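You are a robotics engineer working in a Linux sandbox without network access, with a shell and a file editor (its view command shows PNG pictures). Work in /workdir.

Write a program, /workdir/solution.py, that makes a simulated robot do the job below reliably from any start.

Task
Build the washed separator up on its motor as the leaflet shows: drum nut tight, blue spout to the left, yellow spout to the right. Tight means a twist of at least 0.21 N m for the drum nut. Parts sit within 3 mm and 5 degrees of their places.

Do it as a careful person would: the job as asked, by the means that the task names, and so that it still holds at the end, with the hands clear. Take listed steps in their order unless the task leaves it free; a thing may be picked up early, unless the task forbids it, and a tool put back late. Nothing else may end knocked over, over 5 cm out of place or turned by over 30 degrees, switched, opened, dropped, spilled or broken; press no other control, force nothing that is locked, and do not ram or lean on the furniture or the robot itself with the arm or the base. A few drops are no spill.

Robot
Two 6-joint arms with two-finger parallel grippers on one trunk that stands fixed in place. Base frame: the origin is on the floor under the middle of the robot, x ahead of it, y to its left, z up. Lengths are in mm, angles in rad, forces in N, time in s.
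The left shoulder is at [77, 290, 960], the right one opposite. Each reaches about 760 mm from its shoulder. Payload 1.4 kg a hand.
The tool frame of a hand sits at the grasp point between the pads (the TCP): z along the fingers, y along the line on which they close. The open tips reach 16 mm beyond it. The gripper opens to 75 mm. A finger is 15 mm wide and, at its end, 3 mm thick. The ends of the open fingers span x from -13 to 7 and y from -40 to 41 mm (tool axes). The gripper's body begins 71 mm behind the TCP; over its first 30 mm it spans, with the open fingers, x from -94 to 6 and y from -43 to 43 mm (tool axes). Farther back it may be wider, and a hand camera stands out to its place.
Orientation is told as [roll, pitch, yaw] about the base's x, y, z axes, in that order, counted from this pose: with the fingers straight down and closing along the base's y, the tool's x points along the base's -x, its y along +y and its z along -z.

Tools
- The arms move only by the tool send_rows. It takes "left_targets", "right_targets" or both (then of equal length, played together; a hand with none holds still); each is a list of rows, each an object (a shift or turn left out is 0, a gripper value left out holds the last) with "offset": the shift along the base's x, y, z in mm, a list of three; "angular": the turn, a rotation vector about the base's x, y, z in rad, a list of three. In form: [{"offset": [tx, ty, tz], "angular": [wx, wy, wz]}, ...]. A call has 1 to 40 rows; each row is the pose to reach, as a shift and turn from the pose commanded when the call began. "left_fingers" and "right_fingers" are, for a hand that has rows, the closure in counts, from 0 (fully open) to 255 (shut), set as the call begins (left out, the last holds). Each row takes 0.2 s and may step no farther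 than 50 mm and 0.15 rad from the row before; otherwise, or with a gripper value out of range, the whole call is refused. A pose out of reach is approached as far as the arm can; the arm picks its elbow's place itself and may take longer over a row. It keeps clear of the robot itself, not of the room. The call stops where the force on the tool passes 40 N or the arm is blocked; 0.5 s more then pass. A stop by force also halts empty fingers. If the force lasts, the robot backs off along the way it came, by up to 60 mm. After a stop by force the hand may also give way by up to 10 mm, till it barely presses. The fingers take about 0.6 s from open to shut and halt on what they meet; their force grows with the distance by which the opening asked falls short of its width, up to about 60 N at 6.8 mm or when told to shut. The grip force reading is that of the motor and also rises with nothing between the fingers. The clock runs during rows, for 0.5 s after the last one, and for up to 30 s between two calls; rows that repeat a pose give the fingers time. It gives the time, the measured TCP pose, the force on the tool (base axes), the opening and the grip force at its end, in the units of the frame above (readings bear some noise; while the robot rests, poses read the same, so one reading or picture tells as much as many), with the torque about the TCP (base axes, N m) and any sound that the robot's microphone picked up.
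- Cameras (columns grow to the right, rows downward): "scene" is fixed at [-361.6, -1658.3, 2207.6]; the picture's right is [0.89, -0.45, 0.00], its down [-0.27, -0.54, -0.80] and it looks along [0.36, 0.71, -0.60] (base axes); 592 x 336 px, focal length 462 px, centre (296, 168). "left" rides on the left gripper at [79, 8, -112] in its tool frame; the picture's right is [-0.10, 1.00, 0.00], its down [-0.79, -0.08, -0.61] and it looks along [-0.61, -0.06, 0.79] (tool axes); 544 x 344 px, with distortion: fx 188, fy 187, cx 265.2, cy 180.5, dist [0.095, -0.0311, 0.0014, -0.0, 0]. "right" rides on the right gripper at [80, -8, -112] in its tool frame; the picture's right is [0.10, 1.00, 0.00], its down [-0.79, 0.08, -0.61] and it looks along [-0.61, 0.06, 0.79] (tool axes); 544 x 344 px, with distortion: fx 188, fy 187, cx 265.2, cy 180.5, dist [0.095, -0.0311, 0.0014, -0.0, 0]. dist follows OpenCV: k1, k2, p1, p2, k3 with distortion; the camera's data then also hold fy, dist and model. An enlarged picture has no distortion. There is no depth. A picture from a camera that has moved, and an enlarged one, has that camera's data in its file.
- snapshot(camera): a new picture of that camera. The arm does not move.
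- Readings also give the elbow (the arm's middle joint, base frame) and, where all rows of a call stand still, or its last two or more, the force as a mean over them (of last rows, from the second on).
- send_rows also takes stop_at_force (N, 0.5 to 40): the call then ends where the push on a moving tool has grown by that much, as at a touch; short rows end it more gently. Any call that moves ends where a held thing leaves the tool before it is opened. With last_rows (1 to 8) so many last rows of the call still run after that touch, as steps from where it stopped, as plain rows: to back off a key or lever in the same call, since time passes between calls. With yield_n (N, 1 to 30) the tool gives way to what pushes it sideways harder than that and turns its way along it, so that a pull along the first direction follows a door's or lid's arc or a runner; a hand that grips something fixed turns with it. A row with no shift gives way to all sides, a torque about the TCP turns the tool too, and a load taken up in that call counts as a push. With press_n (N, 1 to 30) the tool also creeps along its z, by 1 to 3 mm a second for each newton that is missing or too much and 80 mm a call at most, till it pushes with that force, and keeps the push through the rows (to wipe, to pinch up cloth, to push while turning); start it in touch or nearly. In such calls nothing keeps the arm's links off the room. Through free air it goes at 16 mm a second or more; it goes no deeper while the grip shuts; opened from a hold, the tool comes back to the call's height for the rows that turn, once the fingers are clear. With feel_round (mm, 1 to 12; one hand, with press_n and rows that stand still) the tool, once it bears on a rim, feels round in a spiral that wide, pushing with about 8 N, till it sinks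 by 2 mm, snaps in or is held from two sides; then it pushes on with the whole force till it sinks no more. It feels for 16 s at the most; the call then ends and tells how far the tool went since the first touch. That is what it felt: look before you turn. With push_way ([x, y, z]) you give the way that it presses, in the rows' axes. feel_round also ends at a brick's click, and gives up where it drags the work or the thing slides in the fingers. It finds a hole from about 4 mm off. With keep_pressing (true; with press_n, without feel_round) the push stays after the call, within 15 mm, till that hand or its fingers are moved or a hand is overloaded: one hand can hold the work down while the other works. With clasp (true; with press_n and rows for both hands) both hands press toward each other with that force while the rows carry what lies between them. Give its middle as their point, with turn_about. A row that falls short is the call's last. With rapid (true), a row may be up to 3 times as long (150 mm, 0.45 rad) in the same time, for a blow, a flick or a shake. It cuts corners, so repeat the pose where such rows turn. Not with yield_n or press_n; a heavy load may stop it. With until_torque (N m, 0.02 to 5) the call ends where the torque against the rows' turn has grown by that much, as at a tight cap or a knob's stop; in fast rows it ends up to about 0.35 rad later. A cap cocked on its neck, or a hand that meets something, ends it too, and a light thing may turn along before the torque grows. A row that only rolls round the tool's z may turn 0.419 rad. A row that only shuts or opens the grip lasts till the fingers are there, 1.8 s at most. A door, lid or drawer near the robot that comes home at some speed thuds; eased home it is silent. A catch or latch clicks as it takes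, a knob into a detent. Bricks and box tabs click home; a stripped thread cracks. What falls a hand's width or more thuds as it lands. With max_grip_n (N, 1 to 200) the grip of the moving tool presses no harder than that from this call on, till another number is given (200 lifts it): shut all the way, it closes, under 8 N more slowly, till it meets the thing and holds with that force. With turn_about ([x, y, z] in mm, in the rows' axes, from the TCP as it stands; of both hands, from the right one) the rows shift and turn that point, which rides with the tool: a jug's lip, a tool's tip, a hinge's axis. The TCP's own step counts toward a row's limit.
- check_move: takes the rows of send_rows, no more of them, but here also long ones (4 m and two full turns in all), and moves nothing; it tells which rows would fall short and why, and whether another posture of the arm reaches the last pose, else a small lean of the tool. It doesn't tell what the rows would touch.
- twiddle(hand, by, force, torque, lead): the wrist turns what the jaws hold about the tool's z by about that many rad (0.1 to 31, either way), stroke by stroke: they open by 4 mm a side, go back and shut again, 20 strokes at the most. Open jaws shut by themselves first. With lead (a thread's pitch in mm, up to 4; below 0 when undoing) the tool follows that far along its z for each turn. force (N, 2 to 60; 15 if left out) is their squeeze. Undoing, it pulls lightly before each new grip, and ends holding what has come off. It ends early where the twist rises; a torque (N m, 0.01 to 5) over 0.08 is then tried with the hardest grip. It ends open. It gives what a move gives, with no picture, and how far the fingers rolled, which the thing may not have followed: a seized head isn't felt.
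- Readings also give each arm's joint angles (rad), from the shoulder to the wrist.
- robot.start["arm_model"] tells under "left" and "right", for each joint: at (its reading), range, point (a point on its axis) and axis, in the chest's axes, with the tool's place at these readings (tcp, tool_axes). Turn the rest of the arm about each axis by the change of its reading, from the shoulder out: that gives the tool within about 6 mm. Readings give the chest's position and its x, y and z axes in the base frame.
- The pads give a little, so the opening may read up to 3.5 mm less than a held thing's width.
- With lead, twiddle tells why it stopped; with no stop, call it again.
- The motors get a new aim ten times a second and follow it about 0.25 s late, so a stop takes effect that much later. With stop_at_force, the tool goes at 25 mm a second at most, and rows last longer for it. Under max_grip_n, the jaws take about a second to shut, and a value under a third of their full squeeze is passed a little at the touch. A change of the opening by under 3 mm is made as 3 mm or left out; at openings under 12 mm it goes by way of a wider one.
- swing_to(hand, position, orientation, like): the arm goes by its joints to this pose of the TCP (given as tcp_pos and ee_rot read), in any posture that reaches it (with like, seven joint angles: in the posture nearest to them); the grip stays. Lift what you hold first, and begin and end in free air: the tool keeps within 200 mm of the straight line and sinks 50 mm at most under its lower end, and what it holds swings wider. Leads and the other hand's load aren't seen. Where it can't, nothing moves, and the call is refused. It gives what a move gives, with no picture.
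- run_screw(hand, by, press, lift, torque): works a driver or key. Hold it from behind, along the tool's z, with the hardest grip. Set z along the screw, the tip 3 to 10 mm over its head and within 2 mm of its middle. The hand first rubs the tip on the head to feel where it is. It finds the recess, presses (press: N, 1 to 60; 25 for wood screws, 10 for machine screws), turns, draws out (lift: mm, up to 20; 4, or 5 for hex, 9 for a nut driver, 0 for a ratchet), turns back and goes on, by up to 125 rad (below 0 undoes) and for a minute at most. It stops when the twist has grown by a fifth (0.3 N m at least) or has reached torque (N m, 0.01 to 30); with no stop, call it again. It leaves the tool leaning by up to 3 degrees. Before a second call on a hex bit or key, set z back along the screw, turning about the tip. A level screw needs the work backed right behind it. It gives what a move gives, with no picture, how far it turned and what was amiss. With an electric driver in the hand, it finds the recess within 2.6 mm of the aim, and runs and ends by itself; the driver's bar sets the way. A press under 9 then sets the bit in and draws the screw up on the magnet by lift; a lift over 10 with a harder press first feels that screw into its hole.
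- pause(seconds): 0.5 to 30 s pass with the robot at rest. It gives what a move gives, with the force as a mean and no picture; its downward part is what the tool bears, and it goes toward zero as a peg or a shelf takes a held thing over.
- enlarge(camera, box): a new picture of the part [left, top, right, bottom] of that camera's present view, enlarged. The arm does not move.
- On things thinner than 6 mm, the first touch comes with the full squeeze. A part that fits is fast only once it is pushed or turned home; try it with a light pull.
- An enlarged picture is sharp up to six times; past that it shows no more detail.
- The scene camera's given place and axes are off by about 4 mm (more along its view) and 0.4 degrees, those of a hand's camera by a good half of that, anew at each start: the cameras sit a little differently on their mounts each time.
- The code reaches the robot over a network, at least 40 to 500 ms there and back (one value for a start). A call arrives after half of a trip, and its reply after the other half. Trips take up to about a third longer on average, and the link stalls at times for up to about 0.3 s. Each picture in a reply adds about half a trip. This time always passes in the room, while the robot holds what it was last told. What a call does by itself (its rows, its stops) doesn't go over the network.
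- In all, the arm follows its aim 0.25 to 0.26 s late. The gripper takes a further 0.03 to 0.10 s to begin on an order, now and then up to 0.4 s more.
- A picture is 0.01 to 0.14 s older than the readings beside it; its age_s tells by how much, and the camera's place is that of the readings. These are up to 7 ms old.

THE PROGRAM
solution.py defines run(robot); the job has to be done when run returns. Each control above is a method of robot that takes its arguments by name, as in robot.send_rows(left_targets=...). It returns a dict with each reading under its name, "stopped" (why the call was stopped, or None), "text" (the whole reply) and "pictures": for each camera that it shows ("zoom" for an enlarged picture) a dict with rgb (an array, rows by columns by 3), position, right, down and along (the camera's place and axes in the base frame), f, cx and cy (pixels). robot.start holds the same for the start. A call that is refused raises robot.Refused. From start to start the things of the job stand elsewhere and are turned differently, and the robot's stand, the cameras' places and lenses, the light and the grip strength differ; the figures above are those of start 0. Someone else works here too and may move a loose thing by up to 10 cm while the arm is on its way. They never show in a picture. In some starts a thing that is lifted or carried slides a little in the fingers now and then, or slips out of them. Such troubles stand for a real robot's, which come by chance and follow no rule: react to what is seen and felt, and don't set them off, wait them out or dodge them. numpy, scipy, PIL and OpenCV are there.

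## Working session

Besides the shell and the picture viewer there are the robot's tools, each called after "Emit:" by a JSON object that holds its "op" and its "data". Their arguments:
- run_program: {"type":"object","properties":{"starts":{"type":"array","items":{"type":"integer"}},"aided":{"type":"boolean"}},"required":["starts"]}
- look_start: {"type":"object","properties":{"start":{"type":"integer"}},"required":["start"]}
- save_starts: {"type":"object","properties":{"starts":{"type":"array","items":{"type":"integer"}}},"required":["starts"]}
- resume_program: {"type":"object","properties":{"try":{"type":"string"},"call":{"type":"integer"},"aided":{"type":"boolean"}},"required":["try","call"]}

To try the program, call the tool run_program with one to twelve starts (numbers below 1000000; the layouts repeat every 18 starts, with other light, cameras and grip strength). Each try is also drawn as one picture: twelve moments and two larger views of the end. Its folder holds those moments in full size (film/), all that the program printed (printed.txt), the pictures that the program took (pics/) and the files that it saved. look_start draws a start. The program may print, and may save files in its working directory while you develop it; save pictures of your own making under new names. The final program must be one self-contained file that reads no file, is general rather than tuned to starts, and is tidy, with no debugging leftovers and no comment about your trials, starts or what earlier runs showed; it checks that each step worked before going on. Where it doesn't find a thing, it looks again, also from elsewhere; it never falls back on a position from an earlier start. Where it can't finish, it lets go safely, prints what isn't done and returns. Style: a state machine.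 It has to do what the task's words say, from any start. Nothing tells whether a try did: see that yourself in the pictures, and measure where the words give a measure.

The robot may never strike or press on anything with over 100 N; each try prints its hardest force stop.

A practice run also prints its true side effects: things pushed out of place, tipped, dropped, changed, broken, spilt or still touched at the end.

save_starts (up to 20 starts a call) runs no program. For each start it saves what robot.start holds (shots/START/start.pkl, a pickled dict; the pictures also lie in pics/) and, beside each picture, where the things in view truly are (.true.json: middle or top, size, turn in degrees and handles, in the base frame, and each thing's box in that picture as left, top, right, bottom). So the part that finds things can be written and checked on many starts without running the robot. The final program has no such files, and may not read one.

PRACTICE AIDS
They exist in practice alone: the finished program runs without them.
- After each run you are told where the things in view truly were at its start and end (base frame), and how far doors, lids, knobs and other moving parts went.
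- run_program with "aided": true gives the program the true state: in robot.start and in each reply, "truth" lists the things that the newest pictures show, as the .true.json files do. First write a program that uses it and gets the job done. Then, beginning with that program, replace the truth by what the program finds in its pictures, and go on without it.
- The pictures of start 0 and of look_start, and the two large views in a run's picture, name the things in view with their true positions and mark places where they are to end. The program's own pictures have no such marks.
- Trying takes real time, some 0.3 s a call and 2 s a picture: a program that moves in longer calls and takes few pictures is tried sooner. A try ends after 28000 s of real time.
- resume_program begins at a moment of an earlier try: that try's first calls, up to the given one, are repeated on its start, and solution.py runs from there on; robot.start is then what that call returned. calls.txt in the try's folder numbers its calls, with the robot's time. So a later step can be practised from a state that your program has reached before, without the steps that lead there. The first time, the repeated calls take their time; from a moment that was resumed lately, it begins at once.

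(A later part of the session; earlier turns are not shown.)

```bash
cd /workdir; ls -R runs | head -50; cd runs/002_start7; cat calls.txt; head -c 3000 printed.txt; python3 -c "
import cv2,numpy as np,glob
f=lambda n: cv2.imread(glob.glob('**/'+n+'.png',recursive=True)[0])
cv2.imwrite('/workdir/v/a.png',np.vstack([np.hstack([f('leaf_a'),f('leaf_b')]),np.hstack([f('leaf_c'),f('leaf_d')]),np.hstack([f('rack'),f('motor')]),np.hstack([f('leaf'),f('small')])]))"
```

```text
runs:
002_start7

runs/002_start7:
calls.txt
film
film.png
leaf.png
leaf_a.png
leaf_b.png
leaf_c.png
leaf_d.png
motor.png
pics
printed.txt
rack.png
small.png
solution.py

runs/002_start7/film:
00_0s.png
01_0s.png
02_0s.png
03_0s.png
04_0s.png
05_0s.png
06_2s.png
07_2s.png
08_2s.png
09_2s.png
10_2s.png
11_2s.png

runs/002_start7/pics:
000_left.json
000_left.png
000_right.json
000_right.png
000_scene.json
000_scene.png
001_zoom.json
001_zoom.png
002_zoom.json
002_zoom.png
003_zoom.json
003_zoom.png
004_zoom.json
004_zoom.png
005_zoom.json
005_zoom.png
1 0.1 s enlarge
2 0.3 s enlarge
3 0.6 s enlarge
4 0.8 s enlarge
5 1.0 s enlarge
6 1.3 s enlarge
7 1.5 s enlarge
8 1.8 s enlarge
[{'name': 'drum base', 'centre': [412.0, 113.0, 771.0], 'size': [70.0, 70.0, 83.0], 'yaw': 144.0, 'tilt': 0, 'foot_top_z': [730.0, 813.0]}, {'name': 'rubber ring', 'centre': [565.0, -308.0, 752.0], 'size': [69.0, 69.0, 4.0], 'yaw': -87.0, 'tilt': 0, 'foot_top_z': [750.0, 754.0]}, {'name': 'cone disc', 'centre': [462.0, -50.0, 758.0], 'size': [58.0, 58.0, 17.0], 'yaw': -87.0, 'tilt': 0, 'foot_top_z': [750.0, 767.0]}, {'name': 'cone disc', 'centre': [467.0, -138.0, 758.0], 'size': [58.0, 58.0, 17.0], 'yaw': -87.0, 'tilt': 0, 'foot_top_z': [750.0, 767.0]}, {'name': 'cone disc', 'centre': [472.0, -225.0, 758.0], 'size': [58.0, 58.0, 17.0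], 'yaw': -87.0, 'tilt': 0, 'foot_top_z': [750.0, 767.0]}, {'name': 'cone disc', 'centre': [477.0, -313.0, 758.0], 'size': [58.0, 58.0, 17.0], 'yaw': -87.0, 'tilt': 0, 'foot_top_z': [750.0, 767.0]}, {'name': 'cone disc', 'centre': [550.0, -45.0, 758.0], 'size': [58.0, 58.0, 17.0], 'yaw': -87.0, 'tilt': 0, 'foot_top_z': [750.0, 767.0]}, {'name': 'cone disc', 'centre': [555.0, -133.0, 758.0], 'size': [58.0, 58.0, 17.0], 'yaw': -87.0, 'tilt': 0, 'foot_top_z': [750.0, 767.0]}, {'name': 'dividing disc', 'centre': [560.0, -220.0, 763.0], 'size': [58.0, 58.0, 27.0], 'yaw': -87.0, 'tilt': 0, 'foot_top_z': [750.0, 777.0]}, {'name': 'drum cover', 'centre': [347.0, 2.0, 754.0], 'size': [69.0, 69.0, 48.0], 'yaw': -69.0, 'tilt': 0, 'foot_top_z': [730.0, 778.0]}, {'name': 'skim milk spout', 'centre': [377.0, 312.0, 747.0], 'size': [194.0, 116.0, 34.0], 'yaw': 82.0, 'tilt': 0, 'foot_top_z': [730.0, 764.0]}, {'name': 'cream spout', 'centre': [638.0, 253.0, 755.0], 'size': [195.0, 116.0, 50.0], 'yaw': -21.0, 'tilt': 0, 'foot_top_z': [730.0, 780.0]}, {'name': 'float chamber', 'centre': [364.0, 619.0, 751.0], 'size': [116.0, 116.0, 43.0], 'yaw': 125.0, 'tilt': 0, 'foot_top_z': [730.0, 773.0]}, {'name': 'float', 'centre': [338.0, -312.0, 741.0], 'size': [47.0, 47.0, 22.0], 'yaw': 31.0, 'tilt': 0, 'foot_top_z': [730.0, 752.0]}, {'name': 'milk bowl', 'centre': [562.0, 488.0, 769.0], 'size': [166.0, 162.0, 78.0], 'yaw': -76.0, 'tilt': 0, 'foot_top_z': [730.0, 808.0]}, {'name': 'milk plug', 'centre': [347.0, -216.0, 780.0], 'size': [22.0, 22.0, 90.0], 'yaw': -83.0, 'tilt': 0, 'foot_top_z': [735.0, 825.0]}]
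['Refused', 'start']
leaf {'position': array([  98.3,  138.6, 2310.1]), 'right': array([-0.1465, -0.9892,  0.    ]), 'down': array([-0.9688,  0.1435, -0.2019]), 'along': array([ 0.1997, -0.0296, -0.9794]), 'f': 1723.2, 'cx': -43.7, 'cy': 627.2, 'age_s': 0.104, 'rgb': (336, 592, 3)}
3.73 times; it has an f, cx and cy of its own
leaf_a {'position': array([  98.3,  138.6, 2310.1]), 'right': array([-0.1465, -0.9892,  0.    ]), 'down': array([-0.9688,  0.1435, -0.2019]), 'along': array([ 0.1997, -0.0296, -0.9794]), 'f': 3524.8, 'cx': -158.4, 'cy': 1221.8, 'age_s': 0.098, 'rgb': (336, 592, 3)}
leaf_b {'position': array([  98.3,  138.6, 2310.1]), 'right': array([-0.1465, -0.9892,  0.    ]), 'down': array([-0.9688,  0.1435, -0.2019]), 'along': arr
```

View /workdir/v/a.png

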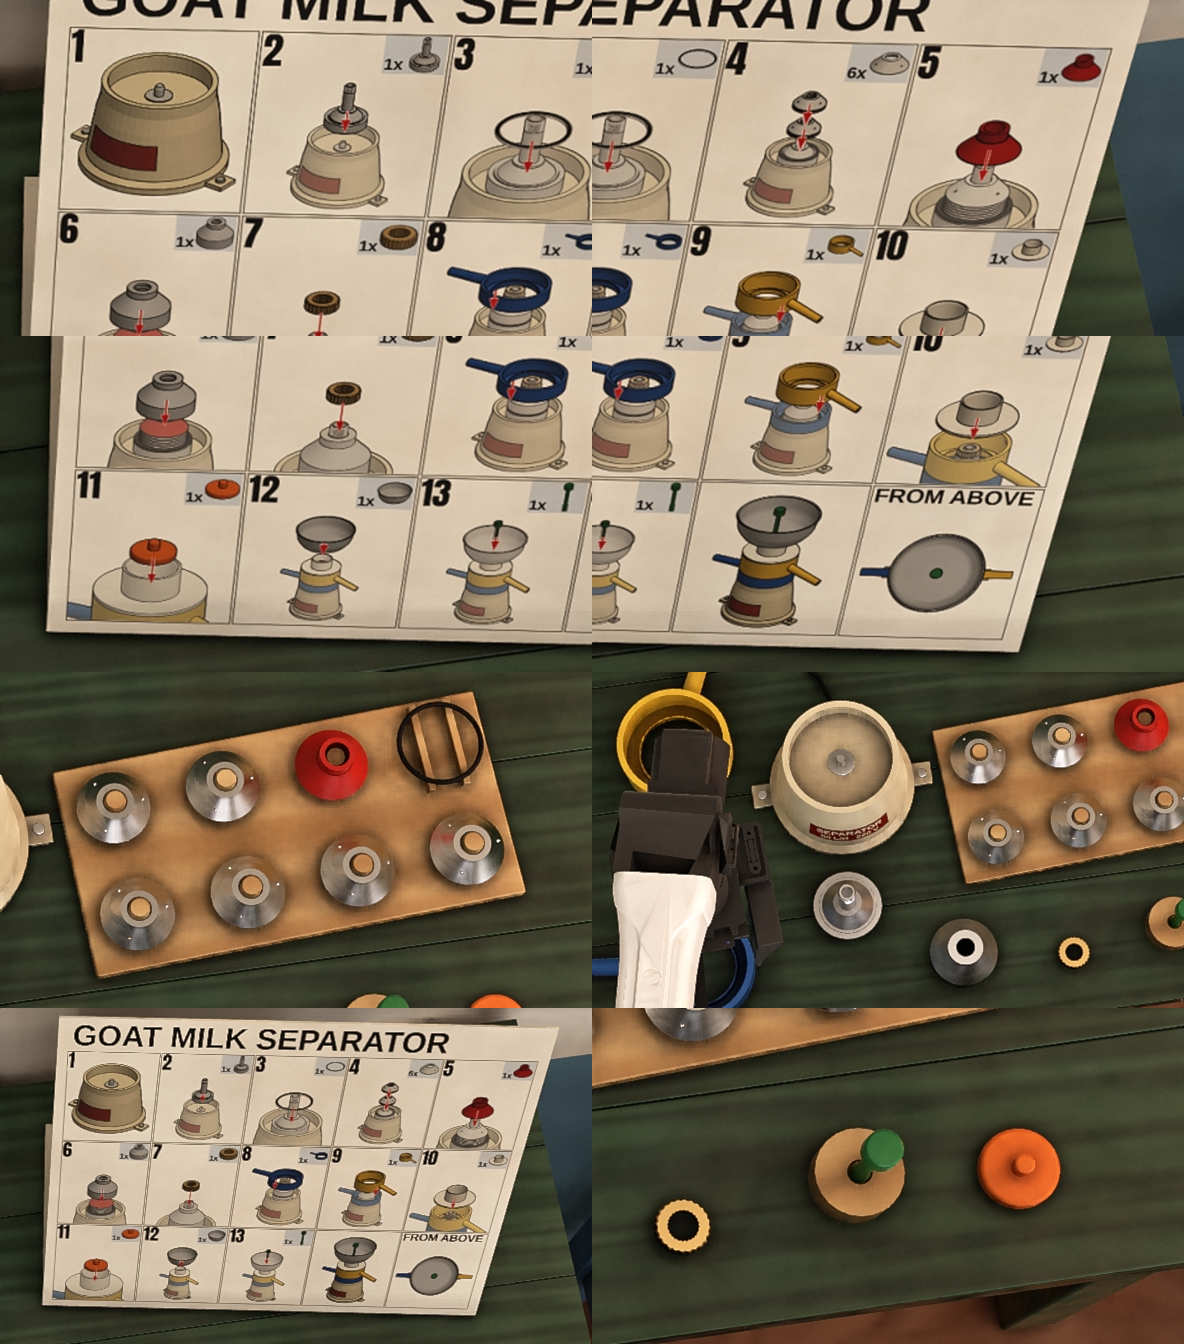

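Emit:
{"op": "look_start", "data": {"start": 7}}

```text
time: 0.0
left_tcp_pos: [321.1, 232.7, 1030.1]
left_ee_rot: [-0.016, -0.019, -0.002]
left_contact_force: [-0.3, 0.1, -0.1]
left_moment: [0.01, 0.0, 0.03]
left_opening: 75.0
left_gripper_force: 0.2
left_joint angles: [0.211, 0.15, 0.0, 1.461, 1.508, 1.559, 0.209]
left_elbow: [118.0, 287.0, 1221.2]
right_tcp_pos: [283.4, -432.2, 989.1]
right_ee_rot: [-0.014, -0.004, -0.005]
right_contact_force: [-0.2, 0.1, -1.1]
right_moment: [0.01, 0.0, -0.02]
right_opening: 75.0
right_gripper_force: 0.1
right_joint angles: [-0.454, 0.093, 0.0, 1.693, 1.349, 1.581, -0.449]
right_elbow: [99.9, -319.0, 1222.8]
chest position: [-0.0, -0.1, 959.9]
chest axes: [[1.0, 0.0, 0.0], [0.0, 1.0, 0.0], [0.0, 0.0, 1.0]]
pictures: runs/003_start7/pics/000_scene.png, runs/003_start7/pics/000_right.png, runs/003_start7/pics/000_left.png
```

View /workdir/runs/002_start7/film.png

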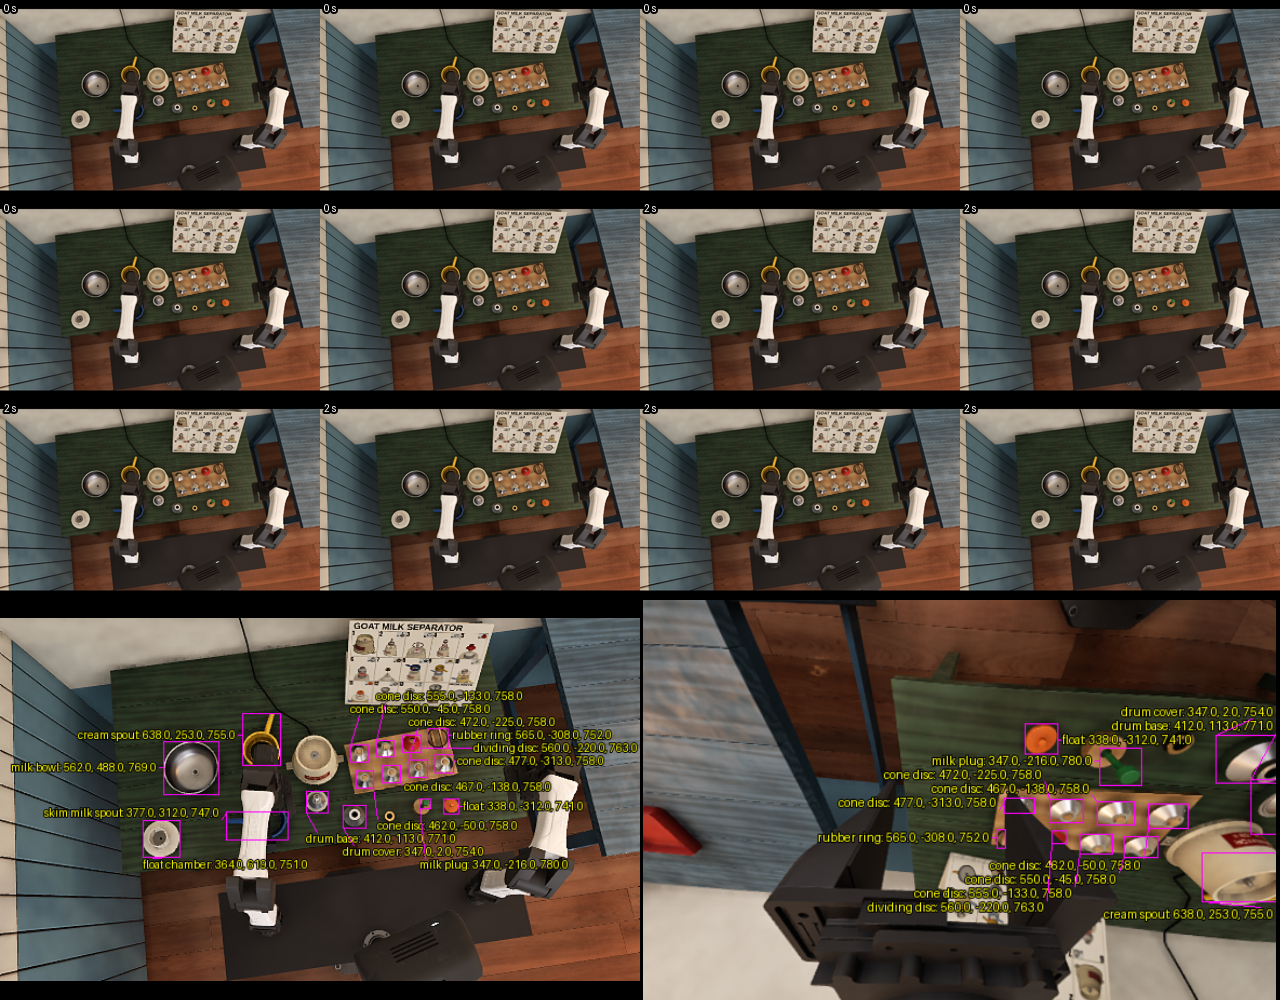

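```bash
cd /workdir; cat > solution.py <<'E'
import numpy as np, cv2, pickle, os, time, sys
from scipy.spatial.transform import Rotation as Rot
R0=np.diag([-1.,1,-1])
def run(robot):
    print(os.getcwd(), os.listdir('.'), os.path.exists('/workdir/shots'), os.cpu_count(), sys.version)
    log=[]
    st={'r':robot.start}
    def pose(h):
        r=st['r']; return np.array(r[h+'_tcp_pos']), Rot.from_euler('xyz',r[h+'_ee_rot']).as_matrix()
    def goto(h,p,rpy):
        p0,Ra=pose(h); Rb=Rot.from_euler('xyz',rpy).as_matrix()
        d=np.array(p)-p0; w=Rot.from_matrix(Rb@Ra.T).as_rotvec()
        n=int(max(1,np.ceil(np.linalg.norm(d)/30),np.ceil(np.linalg.norm(w)/0.12)))
        rows=[{'offset':list(d*(i+1)/n),'angular':list(w*(i+1)/n)} for i in range(n)]
        t=time.time()
        r=robot.send_rows(**{h+'_targets':rows}); st['r']=r
        print('goto',h,p,rpy,'->',r[h+'_tcp_pos'],r[h+'_ee_rot'],r[h+'_contact_force'],r['stopped'],list(r['pictures']),round(time.time()-t,2))
        log.append(('move',r))
        return r
    def z(cam,box,name):
        t=time.time()
        r=robot.enlarge(camera=cam,box=box)
        p=r['pictures']['zoom']
        print(name,round(time.time()-t,2),r['text'],list(r))
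        cv2.imwrite(name+'.png',p['rgb'][:,:,::-1])
        log.append((name,r))
        return r
    def snap(cam,name):
        r=robot.snapshot(camera=cam); log.append((name,r))
        cv2.imwrite(name+'.png',r['pictures'][cam]['rgb'][:,:,::-1])
        return r
    def zat(cam,P,rad,name):
        p=snap(cam,name+'_w')['pictures'][cam]
        d=np.array(P)-p['position']; zc=d@p['along']
        u=p['cx']+p['f']*(d@p['right'])/zc; v=p['cy']+p['f']*(d@p['down'])/zc
        s=p['f']*rad/zc
        z(cam,[int(u-s*1.58),int(v-s),int(u+s*1.58),int(v+s)],name)
    r=goto('left',[480,110,960],[0,0,0]); print(r['text'])
    zat('left',[550,110,840],80,'motor1')
    goto('left',[540,110,900],[0,0,0])
    zat('left',[550,110,840],60,'motor2')
    goto('left',[412,113,900],[0,0,0])
    goto('left',[380,113,840],[0,0,0])
    zat('left',[412,113,770],65,'base')
    goto('left',[320,2,850],[0,0,0])
    goto('left',[320,2,810],[0,0,0])
    zat('left',[347,2,755],50,'cover')
    goto('left',[320,2,880],[0,0,0])
    goto('left',[340,312,860],[0,0,0])
    zat('left',[370,275,750],80,'blue')
    goto('left',[330,619,860],[0,0,0])
    zat('left',[364,619,750],80,'chamber')
    goto('left',[500,488,900],[0,0,0])
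    zat('left',[562,488,770],110,'bowl')
    goto('left',[560,270,860],[0,0,0])
    zat('left',[600,268,755],80,'yellow')
    goto('right',[310,-312,880],[0,0,0])
    goto('right',[310,-312,800],[0,0,0])
    zat('right',[338,-312,741],40,'float')
    goto('right',[310,-312,880],[0,0,0])
    goto('right',[300,-216,860],[0,0,0])
    zat('right',[347,-216,780],65,'plug')
    goto('right',[310,-110,860],[0,0,0])
    goto('right',[310,-110,790],[0,0,0])
    zat('right',[335,-140,735],35,'nut')
    goto('right',[310,-110,880],[0,0,0])
    goto('right',[440,-225,880],[0,0,0])
    goto('right',[440,-225,810],[0,0,0])
    zat('right',[472,-225,758],40,'disc')
    goto('right',[530,-220,830],[0,0,0])
    zat('right',[560,-220,763],40,'div')
    goto('right',[535,-308,810],[0,0,0])
    zat('right',[565,-308,752],45,'ring')
    pickle.dump(log,open('log.pkl','wb'))
E
```

```text
(no output)
```

Emit:
{"op": "run_program", "data": {"starts": [7], "aided": true}}

```text
start 7: the program ran to its end; ended at 42 s after 50 calls; force stops 0; side effects: none; picture: runs/004_start7/film.png
truly, at the start (base frame, mm): drum base middle [412.0, 113.0, 771.0], turned 144.0 degrees; rubber ring middle [565.0, -308.0, 752.0], turned -87.0 degrees; cone disc middle [462.0, -50.0, 758.0], turned -87.0 degrees; cone disc middle [467.0, -138.0, 758.0], turned -87.0 degrees; cone disc middle [472.0, -225.0, 758.0], turned -87.0 degrees; cone disc middle [477.0, -313.0, 758.0], turned -87.0 degrees; cone disc middle [550.0, -45.0, 758.0], turned -87.0 degrees; cone disc middle [555.0, -133.0, 758.0], turned -87.0 degrees; dividing disc middle [560.0, -220.0, 763.0], turned -87.0 degrees; drum cover middle [347.0, 2.0, 754.0], turned -69.0 degrees; skim milk spout middle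 [377.0, 312.0, 747.0], turned 82.0 degrees; cream spout middle [638.0, 253.0, 755.0], turned -21.0 degrees; float chamber middle [364.0, 619.0, 751.0], turned 125.0 degrees; float middle [338.0, -312.0, 741.0], turned 31.0 degrees; milk bowl middle [562.0, 488.0, 769.0], turned -76.0 degrees; milk plug middle [347.0, -216.0, 780.0], turned -83.0 degrees
truly, at the end (base frame, mm): drum base middle [412.0, 113.0, 771.0], turned 144.0 degrees; rubber ring middle [565.0, -308.0, 752.0], turned -87.0 degrees; cone disc middle [462.0, -50.0, 758.0], turned -87.0 degrees; cone disc middle [467.0, -138.0, 758.0], turned -87.0 degrees; cone disc middle [472.0, -225.0, 758.0], turned -87.0 degrees; cone disc middle [477.0, -313.0, 758.0], turned -87.0 degrees; cone disc middle [550.0, -45.0, 758.0], turned -87.0 degrees; cone disc middle [555.0, -133.0, 758.0], turned -87.0 degrees; dividing disc middle [560.0, -220.0, 763.0], turned -87.0 degrees; drum cover middle [347.0, 2.0, 754.0], turned -69.0 degrees; skim milk spout middle [377.0, 312.0, 747.0], turned 82.0 degrees; cream spout middle [638.0, 253.0, 755.0], turned -21.0 degrees; float chamber middle [364.0, 619.0, 751.0], turned 125.0 degrees; float middle [350.0, -369.0, 741.0], turned 39.0 degrees; milk bowl middle [562.0, 488.0, 769.0], turned -76.0 degrees; milk plug middle [347.0, -216.0, 780.0], turned -83.0 degrees
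 'text', '2.23 times; it has an f, cx and cy of its own', 'truth', 'pictures']
goto left [560, 270, 860] [0, 0, 0] -> [537.4, 372.6, 869.4] [-0.014, -0.089, 0.0] [-0.8, 0.2, -0.3] None [] 2.84
yellow 1.18 3.13 times; it has an f, cx and cy of its own ['stopped', 'text', '3.13 times; it has an f, cx and cy of its own', 'truth', 'pictures']
goto right [310, -312, 880] [0, 0, 0] -> [311.8, -314.4, 881.8] [0.002, -0.004, 0.002] [0.8, 0.4, 0.2] None [] 2.59
goto right [310, -312, 800] [0, 0, 0] -> [309.1, -311.4, 800.9] [0.002, 0.0, 0.0] [0.0, 0.2, 0.6] None [] 1.4
float 1.21 4.67 times; it has an f, cx and cy of its own ['stopped', 'text', '4.67 times; it has an f, cx and cy of its own', 'truth', 'pictures']
goto right [310, -312, 880] [0, 0, 0] -> [307.3, -311.0, 875.2] [-0.001, 0.012, -0.004] [0.5, 0.3, -0.7] None [] 1.67
goto right [300, -216, 860] [0, 0, 0] -> [300.8, -216.1, 862.1] [0.002, 0.0, -0.002] [0.1, -0.5, 1.0] None [] 2.22
plug 1.23 3.27 times; it has an f, cx and cy of its own ['stopped', 'text', '3.27 times; it has an f, cx and cy of its own', 'truth', 'pictures']
goto right [310, -110, 860] [0, 0, 0] -> [311.0, -109.1, 860.6] [0.007, -0.005, 0.004] [-1.3, -0.9, -0.8] None [] 2.15
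goto right [310, -110, 790] [0, 0, 0] -> [310.9, -109.3, 791.7] [-0.002, -0.006, 0.004] [1.0, 0.8, 1.0] None [] 2.35
nut 1.18 5.16 times; it has an f, cx and cy of its own ['stopped', 'text', '5.16 times; it has an f, cx and cy of its own', 'truth', 'pictures']
goto right [310, -110, 880] [0, 0, 0] -> [308.7, -112.4, 875.1] [-0.014, 0.011, -0.003] [1.1, -0.1, -1.1] None [] 1.45
goto right [440, -225, 880] [0, 0, 0] -> [439.4, -222.4, 884.2] [0.003, -0.009, -0.002] [-1.9, -0.3, -0.5] None [] 2.14
goto right [440, -225, 810] [0, 0, 0] -> [442.4, -224.8, 812.4] [0.002, -0.009, -0.004] [0.4, 0.2, 0.3] None [] 1.33
disc 1.28 4.58 times; it has an f, cx and cy of its own ['stopped', 'text', '4.58 times; it has an f, cx and cy of its own', 'truth', 'pictures']
goto right [530, -220, 830] [0, 0, 0] -> [525.2, -220.7, 826.7] [-0.005, 0.023, -0.002] [-2.3, 0.2, 0.7] None [] 2.26
div 1.3 4.73 times; it has an f, cx and cy of its own ['stopped', 'text', '4.73 times; it has an f, cx and cy of its own', 'truth', 'pictures']
goto right [535, -308, 810] [0, 0, 0] -> [539.4, -308.6, 811.5] [0.002, -0.016, 0.0] [-4.3, 0.4, -0.1] None [] 1.71
ring 1.09 4.08 times; it has an f, cx and cy of its own ['stopped', 'text', '4.08 times; it has an f, cx and cy of its own', 'truth', 'pictures']
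```

```bash
cd /workdir/runs/004_start7; cut -c1-200 printed.txt | grep -v "times;" | head -42; cat > /workdir/mont.py <<'E'
import sys,cv2,numpy as np
# mont.py out cols scale files...
out,cols,sc=sys.argv[1],int(sys.argv[2]),float(sys.argv[3])
ims=[]
for f in sys.argv[4:]:
    im=cv2.imread(f)
    if im is None: print('missing',f); continue
    if sc!=1: im=cv2.resize(im,None,fx=sc,fy=sc,interpolation=cv2.INTER_AREA if sc<1 else cv2.INTER_CUBIC)
    cv2.putText(im,f.split('/')[-1][:-4][-30:],(3,13),0,0.45,(0,255,255),1)
    ims.append(im)
H=max(i.shape[0] for i in ims);W=max(i.shape[1] for i in ims)
rows=(len(ims)+cols-1)//cols
M=np.zeros((rows*H,cols*W,3),np.uint8)
for k,i in enumerate(ims): M[k//cols*H:k//cols*H+i.shape[0],k%cols*W:k%cols*W+i.shape[1]]=i
cv2.imwrite(out,M)
E
python3 /workdir/mont.py /workdir/v/a.png 3 1 motor1_w.png motor1.png motor2.png base.png cover.png blue.png chamber.png bowl.png yellow.png float.png plug.png nut.png disc.png div.png ring.png
```

```text
/workdir/runs/004_start7 ['.link', 'solution.py', 'printed.txt', 'pics'] True 2 3.13.15 (main, Aug  5 2026, 12:25:43) [GCC 15.3.0]
goto left [480, 110, 960] [0, 0, 0] -> [431.1, 153.2, 984.6] [-0.03, -0.066, -0.002] [1.0, 0.3, 0.8] None [] 2.35
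time: 1.8
left_tcp_pos: [431.1, 153.2, 984.6]
left_ee_rot: [-0.03, -0.066, -0.002]
left_contact_force: [1.0, 0.3, 0.8]
left_moment: [-0.06, -0.1, 0.02]
left_opening: 75.0
left_gripper_force: 0.1
left_joint angles: [0.339, 0.635, 0.0, 0.958, 1.477, 1.564, 0.335]
left_elbow: [227.0, 240.9, 1173.0]
left hand out of reach, approached as far as the arm can: row 6 (row 6: joint 4 at its end (1 is at the shoulder); short by 27.0 mm and 0.017 rad)
right_tcp_pos: [283.4, -432.2, 989.1]
right_ee_rot: [-0.014, -0.004, -0.005]
right_contact_force: [-0.5, 0.2, 0.2]
right_moment: [0.02, -0.01, 0.02]
right_opening: 75.0
right_gripper_force: 0.1
right_joint angles: [-0.454, 0.093, 0.0, 1.693, 1.349, 1.581, -0.449]
right_elbow: [99.9, -319.0, 1222.8]
left joints allow a turn about the tool's z of: [2.443, -1.745]
chest position: [-0.0, -0.1, 959.9]
chest axes: [[1.0, 0.0, 0.0], [0.0, 1.0, 0.0], [0.0, 0.0, 1.0]]
goto left [540, 110, 900] [0, 0, 0] -> [444.2, 148.0, 970.9] [-0.03, -0.065, -0.002] [0.2, -0.4, -0.1] None [] 1.39
goto left [412, 113, 900] [0, 0, 0] -> [400.2, 118.0, 899.6] [0.024, 0.058, 0.004] [1.8, -0.8, 0.7] None [] 1.58
goto left [380, 113, 840] [0, 0, 0] -> [379.9, 112.1, 839.1] [0.002, 0.009, 0.0] [1.4, -0.3, 0.0] None [] 2.03
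goto left [320, 2, 850] [0, 0, 0] -> [319.6, 1.3, 852.8] [-0.005, -0.003, 0.0] [0.3, -0.3, -0.2] None [] 2.3
goto left [320, 2, 810] [0, 0, 0] -> [321.0, -0.0, 812.8] [-0.009, -0.007, -0.001] [-0.3, -0.4, 0.6] None [] 1.4
goto left [320, 2, 880] [0, 0, 0] -> [318.5, 3.6, 872.8] [0.012, 0.005, 0.0] [-0.8, 0.9, -0.6] None [] 1.85
goto left [340, 312, 860] [0, 0, 0] -> [339.6, 310.1, 863.0] [0.005, -0.004, 0.002] [-0.3, -0.2, 0.6] None [] 4.03
goto left [330, 619, 860] [0, 0, 0] -> [330.4, 619.8, 863.0] [0.007, -0.003, 0.002] [-1.3, -2.2, 0.1] None [] 3.29
goto left [500, 488, 900] [0, 0, 0] -> [504.8, 528.7, 891.2] [0.064, -0.147, -0.012] [-3.6, -1.0, -2.1] None [] 2.19
goto left [560, 270, 860] [0, 0, 0] -> [537.4, 372.6, 869.4] [-0.014, -0.089, 0.0] [-0.8, 0.2, -0.3] None [] 2.84
goto right [310, -312, 880] [0, 0, 0] -> [311.8, -314.4, 881.8] [0.002, -0.004, 0.002] [0.8, 0.4, 0.2] None [] 2.59
goto right [310, -312, 800] [0, 0, 0] -> [309.1, -311.4, 800.9] [0.002, 0.0, 0.0] [0.0, 0.2, 0.6] None [] 1.4
goto right [310, -312, 880] [0, 0, 0] -> [307.3, -311.0, 875.2] [-0.001, 0.012, -0.004] [0.5, 0.3, -0.7] None [] 1.67
goto right [300, -216, 860] [0, 0, 0] -> [300.8, -216.1, 862.1] [0.002, 0.0, -0.002] [0.1, -0.5, 1.0] None [] 2.22
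goto right [310, -110, 860] [0, 0, 0] -> [311.0, -109.1, 860.6] [0.007, -0.005, 0.004] [-1.3, -0.9, -0.8] None [] 2.15
goto right [310, -110, 790] [0, 0, 0] -> [310.9, -109.3, 791.7] [-0.002, -0.006, 0.004] [1.0, 0.8, 1.0] None [] 2.35
goto right [310, -110, 880] [0, 0, 0] -> [308.7, -112.4, 875.1] [-0.014, 0.011, -0.003] [1.1, -0.1, -1.1] None [] 1.45
goto right [440, -225, 880] [0, 0, 0] -> [439.4, -222.4, 884.2] [0.003, -0.009, -0.002] [-1.9, -0.3, -0.5] None [] 2.14
goto right [440, -225, 810] [0, 0, 0] -> [442.4, -224.8, 812.4] [0.002, -0.009, -0.004] [0.4, 0.2, 0.3] None [] 1.33
```

View /workdir/v/a.png

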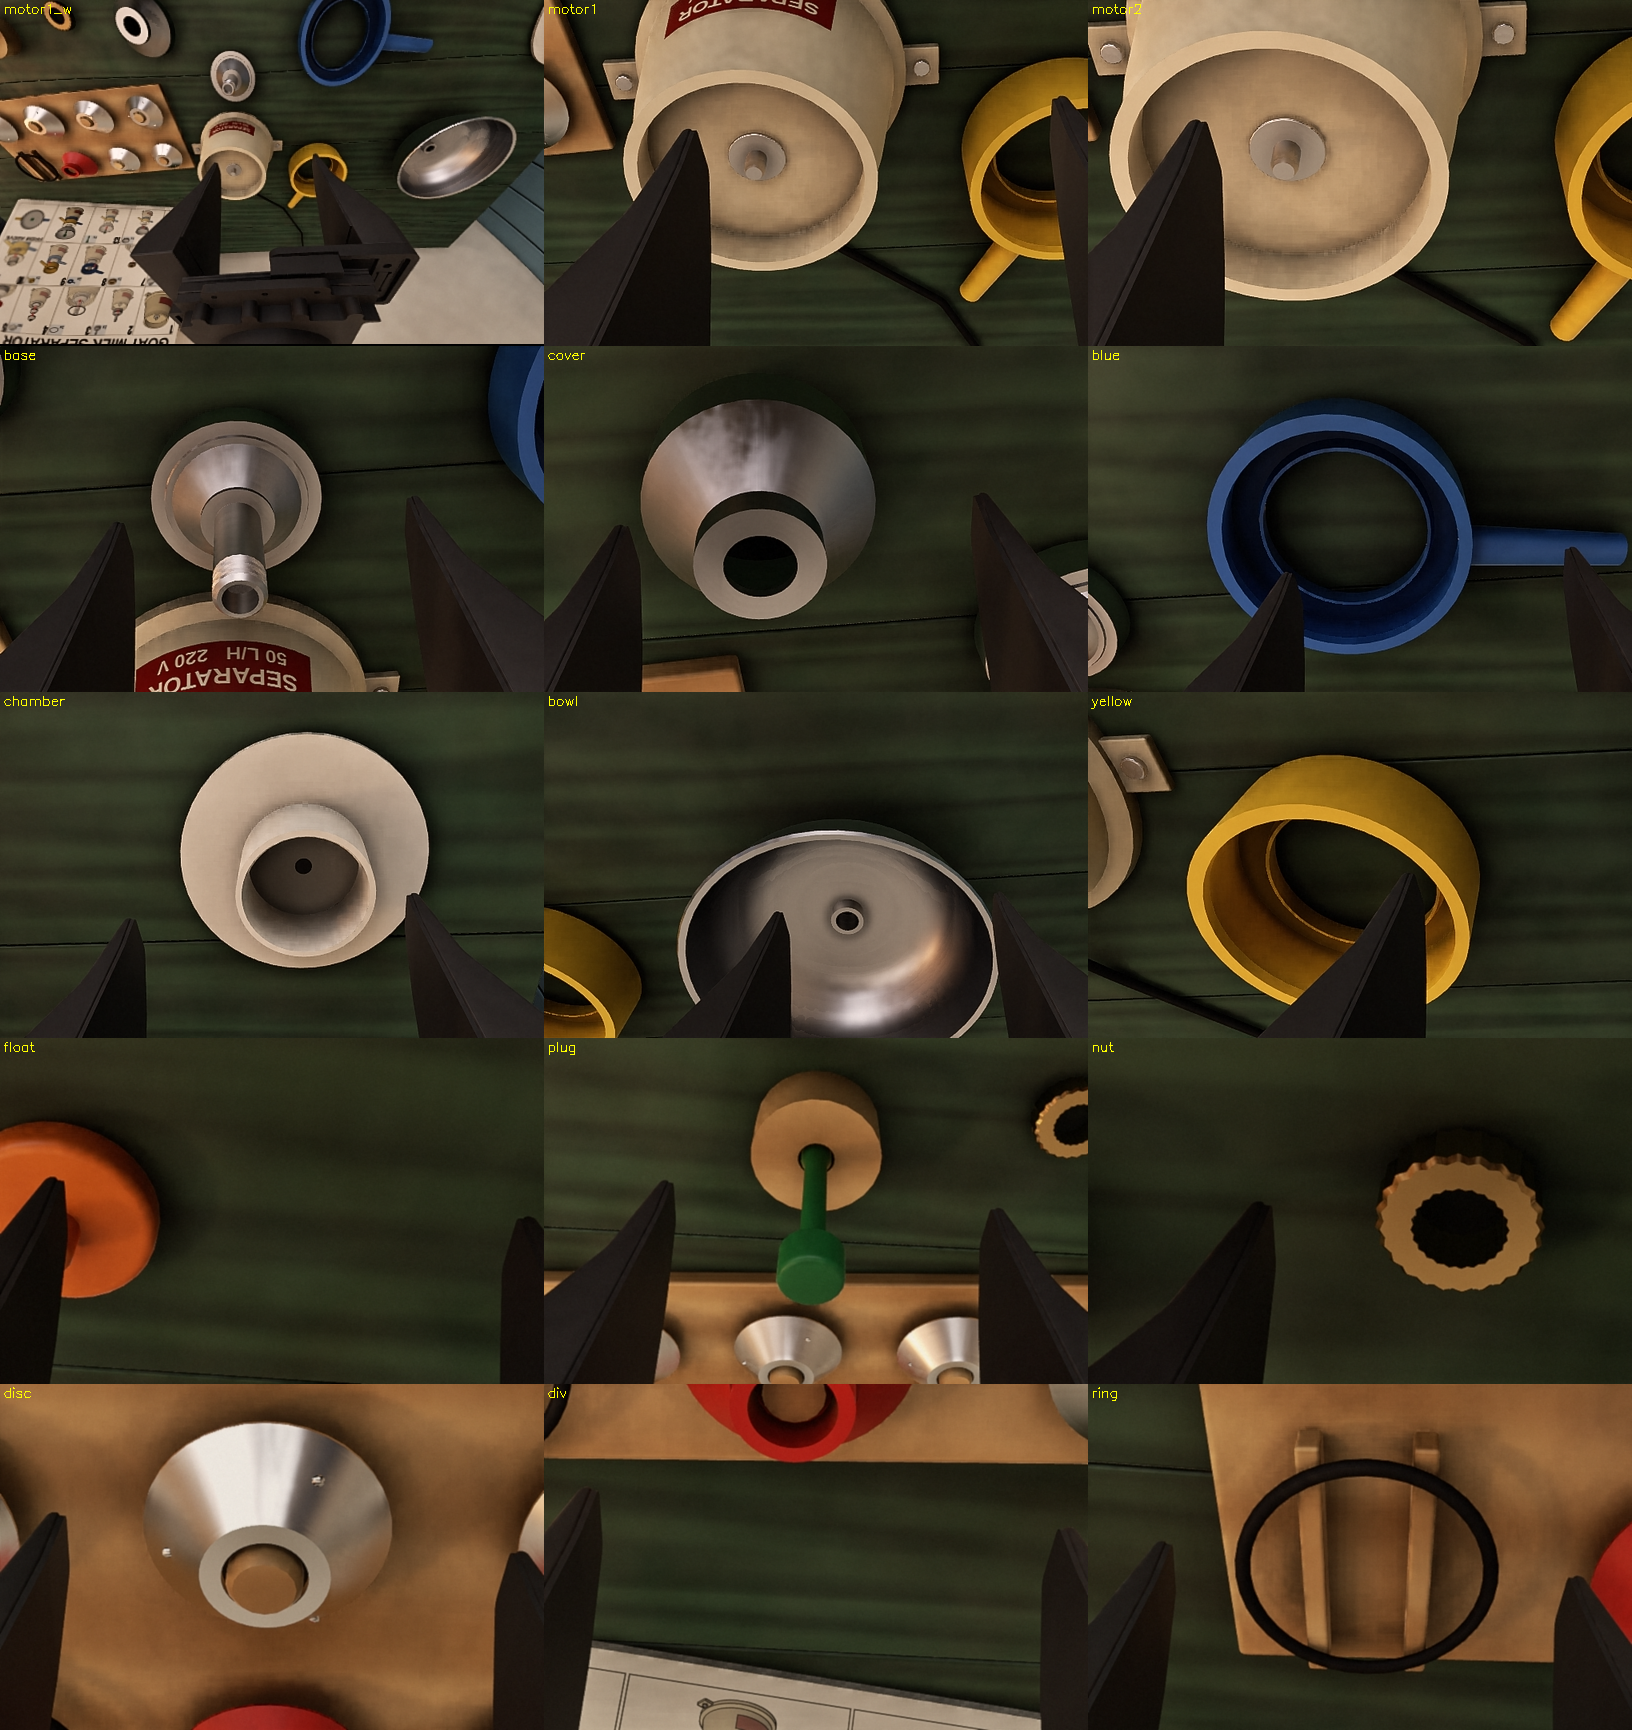

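```bash
cd /workdir/runs/004_start7; python3 /workdir/mont.py /workdir/v/a.png 3 1 disc_w.png div_w.png ring_w.png; python3 - <<'E'
import pickle,numpy as np
np.set_printoptions(precision=3,suppress=True,linewidth=200)
L=pickle.load(open('log.pkl','rb'))
for n,r in L[-9:]:
    if n=='move': print(n,r['right_tcp_pos'],r['right_ee_rot'],r['right_joint angles'],r['time'], [k for k in r if 'right' not in k and 'left' not in k])
    else:
        p=list(r['pictures'].values())[0]
        print(n,p['position'],p['along'],p['f'],p['cx'],p['cy'],p['age_s'])
print(L[-2][1]['truth'][:2], L[-2][1].keys())
print(L[-3][1].keys())
E
cd /workdir; cat > kin.py <<'E'
import numpy as np, pickle
from scipy.spatial.transform import Rotation as Rot
np.set_printoptions(precision=3,suppress=True,linewidth=200)
d=pickle.load(open('/workdir/shots/0/start.pkl','rb'))
def fk(h,q,m=None):
    m=m or d['arm_model'][h]
    R=np.eye(3);t=np.zeros(3);pts=[]
    for i in range(7):
        a=np.array(m['axis'][i])
        if not a.any(): pts.append(None); continue
        a=a/np.linalg.norm(a);p=np.array(m['point'][i])
        pts.append((R@p+t,R@a))
        Ri=Rot.from_rotvec(a*(q[i]-m['at'][i])).as_matrix()
        t=R@(p-Ri@p)+t;R=R@Ri
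    return R@np.array(m['tcp'])+t, R@np.array(m['tool_axes']).T,pts
if __name__=='__main__':
  for s in (0,5,9):
    d=pickle.load(open(f'/workdir/shots/{s}/start.pkl','rb'))
    for h in ('left','right'):
        p,R,pts=fk(h,[0,0,0,np.pi/2,np.pi/2,np.pi/2,0])
        print(h,p,R.round(3).tolist());print([ (x[0].round(1).tolist(),x[1].round(3).tolist()) for x in pts if x])
E
python3 kin.py
```

```text
move [442.4, -224.8, 812.4] [0.002, -0.009, -0.004] [0.175, 0.747, 0.0, 1.473, 0.911, 1.571, 0.176] 37.3 ['stopped', 'text', 'time', 'chest position', 'chest axes', 'truth', 'pictures']
disc_w [ 362.7 -233.   924.7] [ 0.617  0.06  -0.785] 188.0 265.2 180.5 0.096
disc [ 362.7 -233.   924.7] [ 0.617  0.06  -0.785] 860.8 286.1 250.2 0.113
move [525.2, -220.7, 826.7] [-0.005, 0.023, -0.002] [0.155, 1.237, 0.0, 0.497, 1.431, 1.571, 0.157] 39.2 ['stopped', 'text', 'time', 'chest position', 'chest axes', 'truth', 'pictures']
div_w [ 449.2 -228.4  939.1] [ 0.582  0.054 -0.811] 188.0 265.2 180.5 0.114
div [ 449.1 -228.3  931.9] [ 0.569  0.052 -0.82 ] 889.6 282.2 229.3 0.101
move [539.4, -308.6, 811.5] [0.002, -0.016, 0.0] [-0.017, 1.215, 0.0, 0.595, 1.316, 1.569, -0.017] 41.1 ['stopped', 'text', 'time', 'chest position', 'chest axes', 'truth', 'pictures']
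ring_w [ 459.2 -316.8  923.1] [ 0.622  0.062 -0.781] 188.0 265.2 180.5 0.105
ring [ 459.3 -316.8  923.2] [ 0.622  0.062 -0.781] 766.6 280.5 265.8 0.093
[{'name': 'drum base', 'centre': [412.0, 113.0, 771.0], 'size': [70.0, 70.0, 83.0], 'yaw': 144.0, 'tilt': 0, 'foot_top_z': [730.0, 813.0]}, {'name': 'rubber ring', 'centre': [565.0, -308.0, 752.0], 'size': [69.0, 69.0, 4.0], 'yaw': -87.0, 'tilt': 0, 'foot_top_z': [750.0, 754.0]}] dict_keys(['stopped', 'text', 'taken', 'truth', 'pictures'])
dict_keys(['stopped', 'text', 'time', 'left_tcp_pos', 'left_ee_rot', 'left_contact_force', 'left_moment', 'left_opening', 'left_gripper_force', 'left_joint angles', 'left_elbow', 'right_tcp_pos', 'right_ee_rot', 'right_contact_force', 'right_moment', 'right_opening', 'right_gripper_force', 'right_joint angles', 'right_elbow', "right joints allow a turn about the tool's z of", 'chest position', 'chest axes', 'truth', 'pictures'])
left [280.951 299.988  83.655] [[-1.0, -0.0, 0.0], [0.0, 1.0, 0.0], [-0.0, 0.0, -1.0]]
[([60.0, 300.0, -40.9], [0.0, 0.0, -1.0]), ([80.0, 300.0, -0.0], [-0.0, 1.0, 0.0]), ([80.0, 300.0, 264.0], [-0.0, 1.0, -0.0]), ([325.0, 300.0, 324.0], [-0.0, 1.0, -0.0]), ([364.5, 300.0, 250.0], [1.0, 0.0, 0.0]), ([325.0, 300.0, 214.7], [-0.0, -0.0, 1.0])]
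right [ 280.961 -299.966   83.701] [[-1.0, 0.0, -0.0], [0.0, 1.0, -0.0], [0.0, -0.0, -1.0]]
[([60.0, -300.0, -40.9], [0.0, 0.0, 1.0]), ([80.0, -300.0, -0.0], [-0.0, 1.0, 0.0]), ([80.0, -299.9, 264.0], [-0.0, 1.0, 0.0]), ([325.0, -299.9, 324.0], [-0.0, 1.0, -0.0]), ([364.5, -300.0, 249.9], [-1.0, 0.0, 0.0]), ([325.0, -300.0, 214.7], [-0.0, -0.0, -1.0])]
left [280.977 300.048  83.661] [[-1.0, -0.0, -0.0], [0.0, 1.0, -0.0], [0.0, 0.0, -1.0]]
[([60.0, 300.0, -40.9], [0.0, 0.0, -1.0]), ([80.0, 300.0, 0.0], [0.0, 1.0, 0.0]), ([80.0, 300.0, 264.0], [0.0, 1.0, 0.0]), ([325.0, 300.0, 324.0], [0.0, 1.0, 0.0]), ([364.5, 300.0, 250.0], [1.0, -0.0, -0.0]), ([325.0, 300.0, 214.7], [0.0, 0.0, 1.0])]
right [ 280.999 -299.974   83.634] [[-1.0, -0.0, -0.0], [-0.0, 1.0, -0.0], [0.0, -0.0, -1.0]]
[([60.0, -300.0, -40.9], [0.0, 0.0, 1.0]), ([80.0, -299.9, -0.0], [-0.0, 1.0, 0.0]), ([80.0, -300.0, 264.0], [-0.0, 1.0, 0.0]), ([325.1, -300.0, 323.9], [-0.0, 1.0, 0.0]), ([364.5, -300.0, 250.0], [-1.0, -0.0, 0.0]), ([325.0, -300.0, 214.6], [-0.0, -0.0, -1.0])]
left [280.968 299.953  83.719] [[-1.0, 0.0, -0.0], [0.0, 1.0, 0.0], [0.0, 0.0, -1.0]]
[([60.0, 300.0, -40.9], [0.0, 0.0, -1.0]), ([80.0, 300.0, -0.0], [0.0, 1.0, 0.0]), ([80.0, 300.0, 264.0], [0.0, 1.0, -0.0]), ([325.0, 300.0, 324.0], [0.0, 1.0, 0.0]), ([364.5, 300.0, 250.0], [1.0, -0.0, -0.0]), ([325.0, 300.0, 214.7], [0.0, -0.0, 1.0])]
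right [ 280.975 -299.975   83.735] [[-1.0, 0.0, -0.0], [0.0, 1.0, 0.0], [0.0, 0.0, -1.0]]
[([60.0, -300.0, -40.9], [0.0, 0.0, 1.0]), ([80.0, -299.9, 0.0], [0.0, 1.0, 0.0]), ([80.0, -299.9, 264.0], [0.0, 1.0, 0.0]), ([325.1, -300.0, 324.0], [0.0, 1.0, 0.0]), ([364.5, -300.0, 250.0], [-1.0, 0.0, 0.0]), ([325.0, -300.0, 214.7], [-0.0, 0.0, -1.0])]
```

View /workdir/v/a.png

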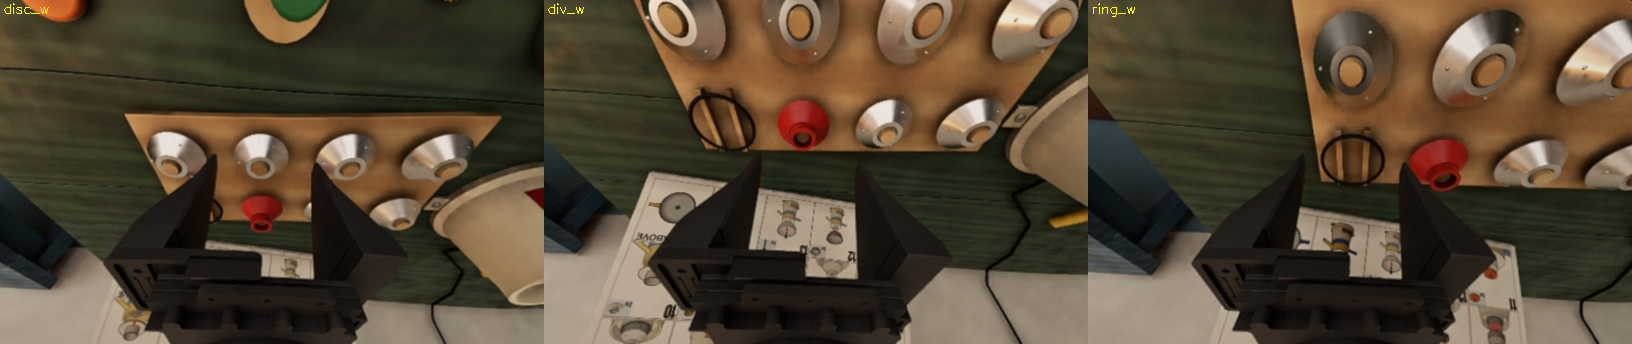

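```bash
cd /workdir/runs/004_start7; python3 - <<'E'
import pickle,numpy as np,cv2
from scipy.spatial.transform import Rotation as Rot
np.set_printoptions(precision=3,suppress=True,linewidth=200)
L=dict(pickle.load(open('log.pkl','rb')))
def pnp(name,pts):
    p=L[name]['pictures']['right']
    K=np.array([[p['f'],0,p['cx']],[0,p['fy'],p['cy']],[0,0,1]])
    R=np.array([p['right'],p['down'],p['along']]);
    rv=Rot.from_matrix(R).as_rotvec();tv=-R@p['position']
    X=np.array([a[1] for a in pts],float);U=np.array([a[0] for a in pts],float)
    ok,rv,tv=cv2.solvePnP(X,U,K,p['dist'],rv.copy().reshape(3,1),tv.copy().reshape(3,1),True)
    R2=Rot.from_rotvec(rv.ravel()).as_matrix();C=-R2.T@tv.ravel()
    print(name,'true-read pos',C-p['position'],'rot deg',np.degrees(Rot.from_matrix(R2.T@R).as_rotvec()),'res',np.abs(cv2.projectPoints(X,rv,tv,K,p['dist'])[0][:,0]-U).max())
pnp('div_w',[((133,20),(477,-313,767)),((255,22),(472,-225,767)),((387,20),(467,-138,767)),((509,20),(462,-50,767)),((258,137),(560,-220,777)),((342,133),(555,-133,767)),((437,132),(550,-45,767)),((177,122),(565,-308,752))])
pnp('ring_w',[((263,71),(477,-313,767)),((402,68),(472,-225,767)),((265,159),(565,-308,752)),((356,178),(560,-220,777)),((453,173),(555,-133,767))])
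pnp('disc_w',[((170,168),(477,-313,767)),((260,168),(472,-225,767)),((351,168),(467,-138,767)),((446,169),(462,-50,767)),((261,225),(560,-220,777)),((404,222),(550,-45,767))])
E
tail -22 calls.txt
```

```text
div_w true-read pos [ 5.256 12.103  6.788] rot deg [-0.375 -8.871 -2.218] res 4.362235087092131
ring_w true-read pos [-23.755  10.721 -13.699] rot deg [-2.386 -7.451 -2.751] res 0.6850823424329064
disc_w true-read pos [-10.075   8.77  -12.147] rot deg [-0.426 -4.843 -2.539] res 2.455987608831606
29 26.0 s send_rows
30 26.1 s snapshot
31 26.4 s enlarge
32 27.7 s send_rows
33 29.2 s send_rows
34 29.4 s snapshot
35 29.6 s enlarge
36 31.2 s send_rows
37 32.5 s send_rows
38 32.6 s snapshot
39 32.9 s enlarge
40 34.2 s send_rows
41 36.1 s send_rows
42 37.3 s send_rows
43 37.5 s snapshot
44 37.7 s enlarge
45 39.2 s send_rows
46 39.4 s snapshot
47 39.6 s enlarge
48 41.1 s send_rows
49 41.3 s snapshot
50 41.5 s enlarge
```

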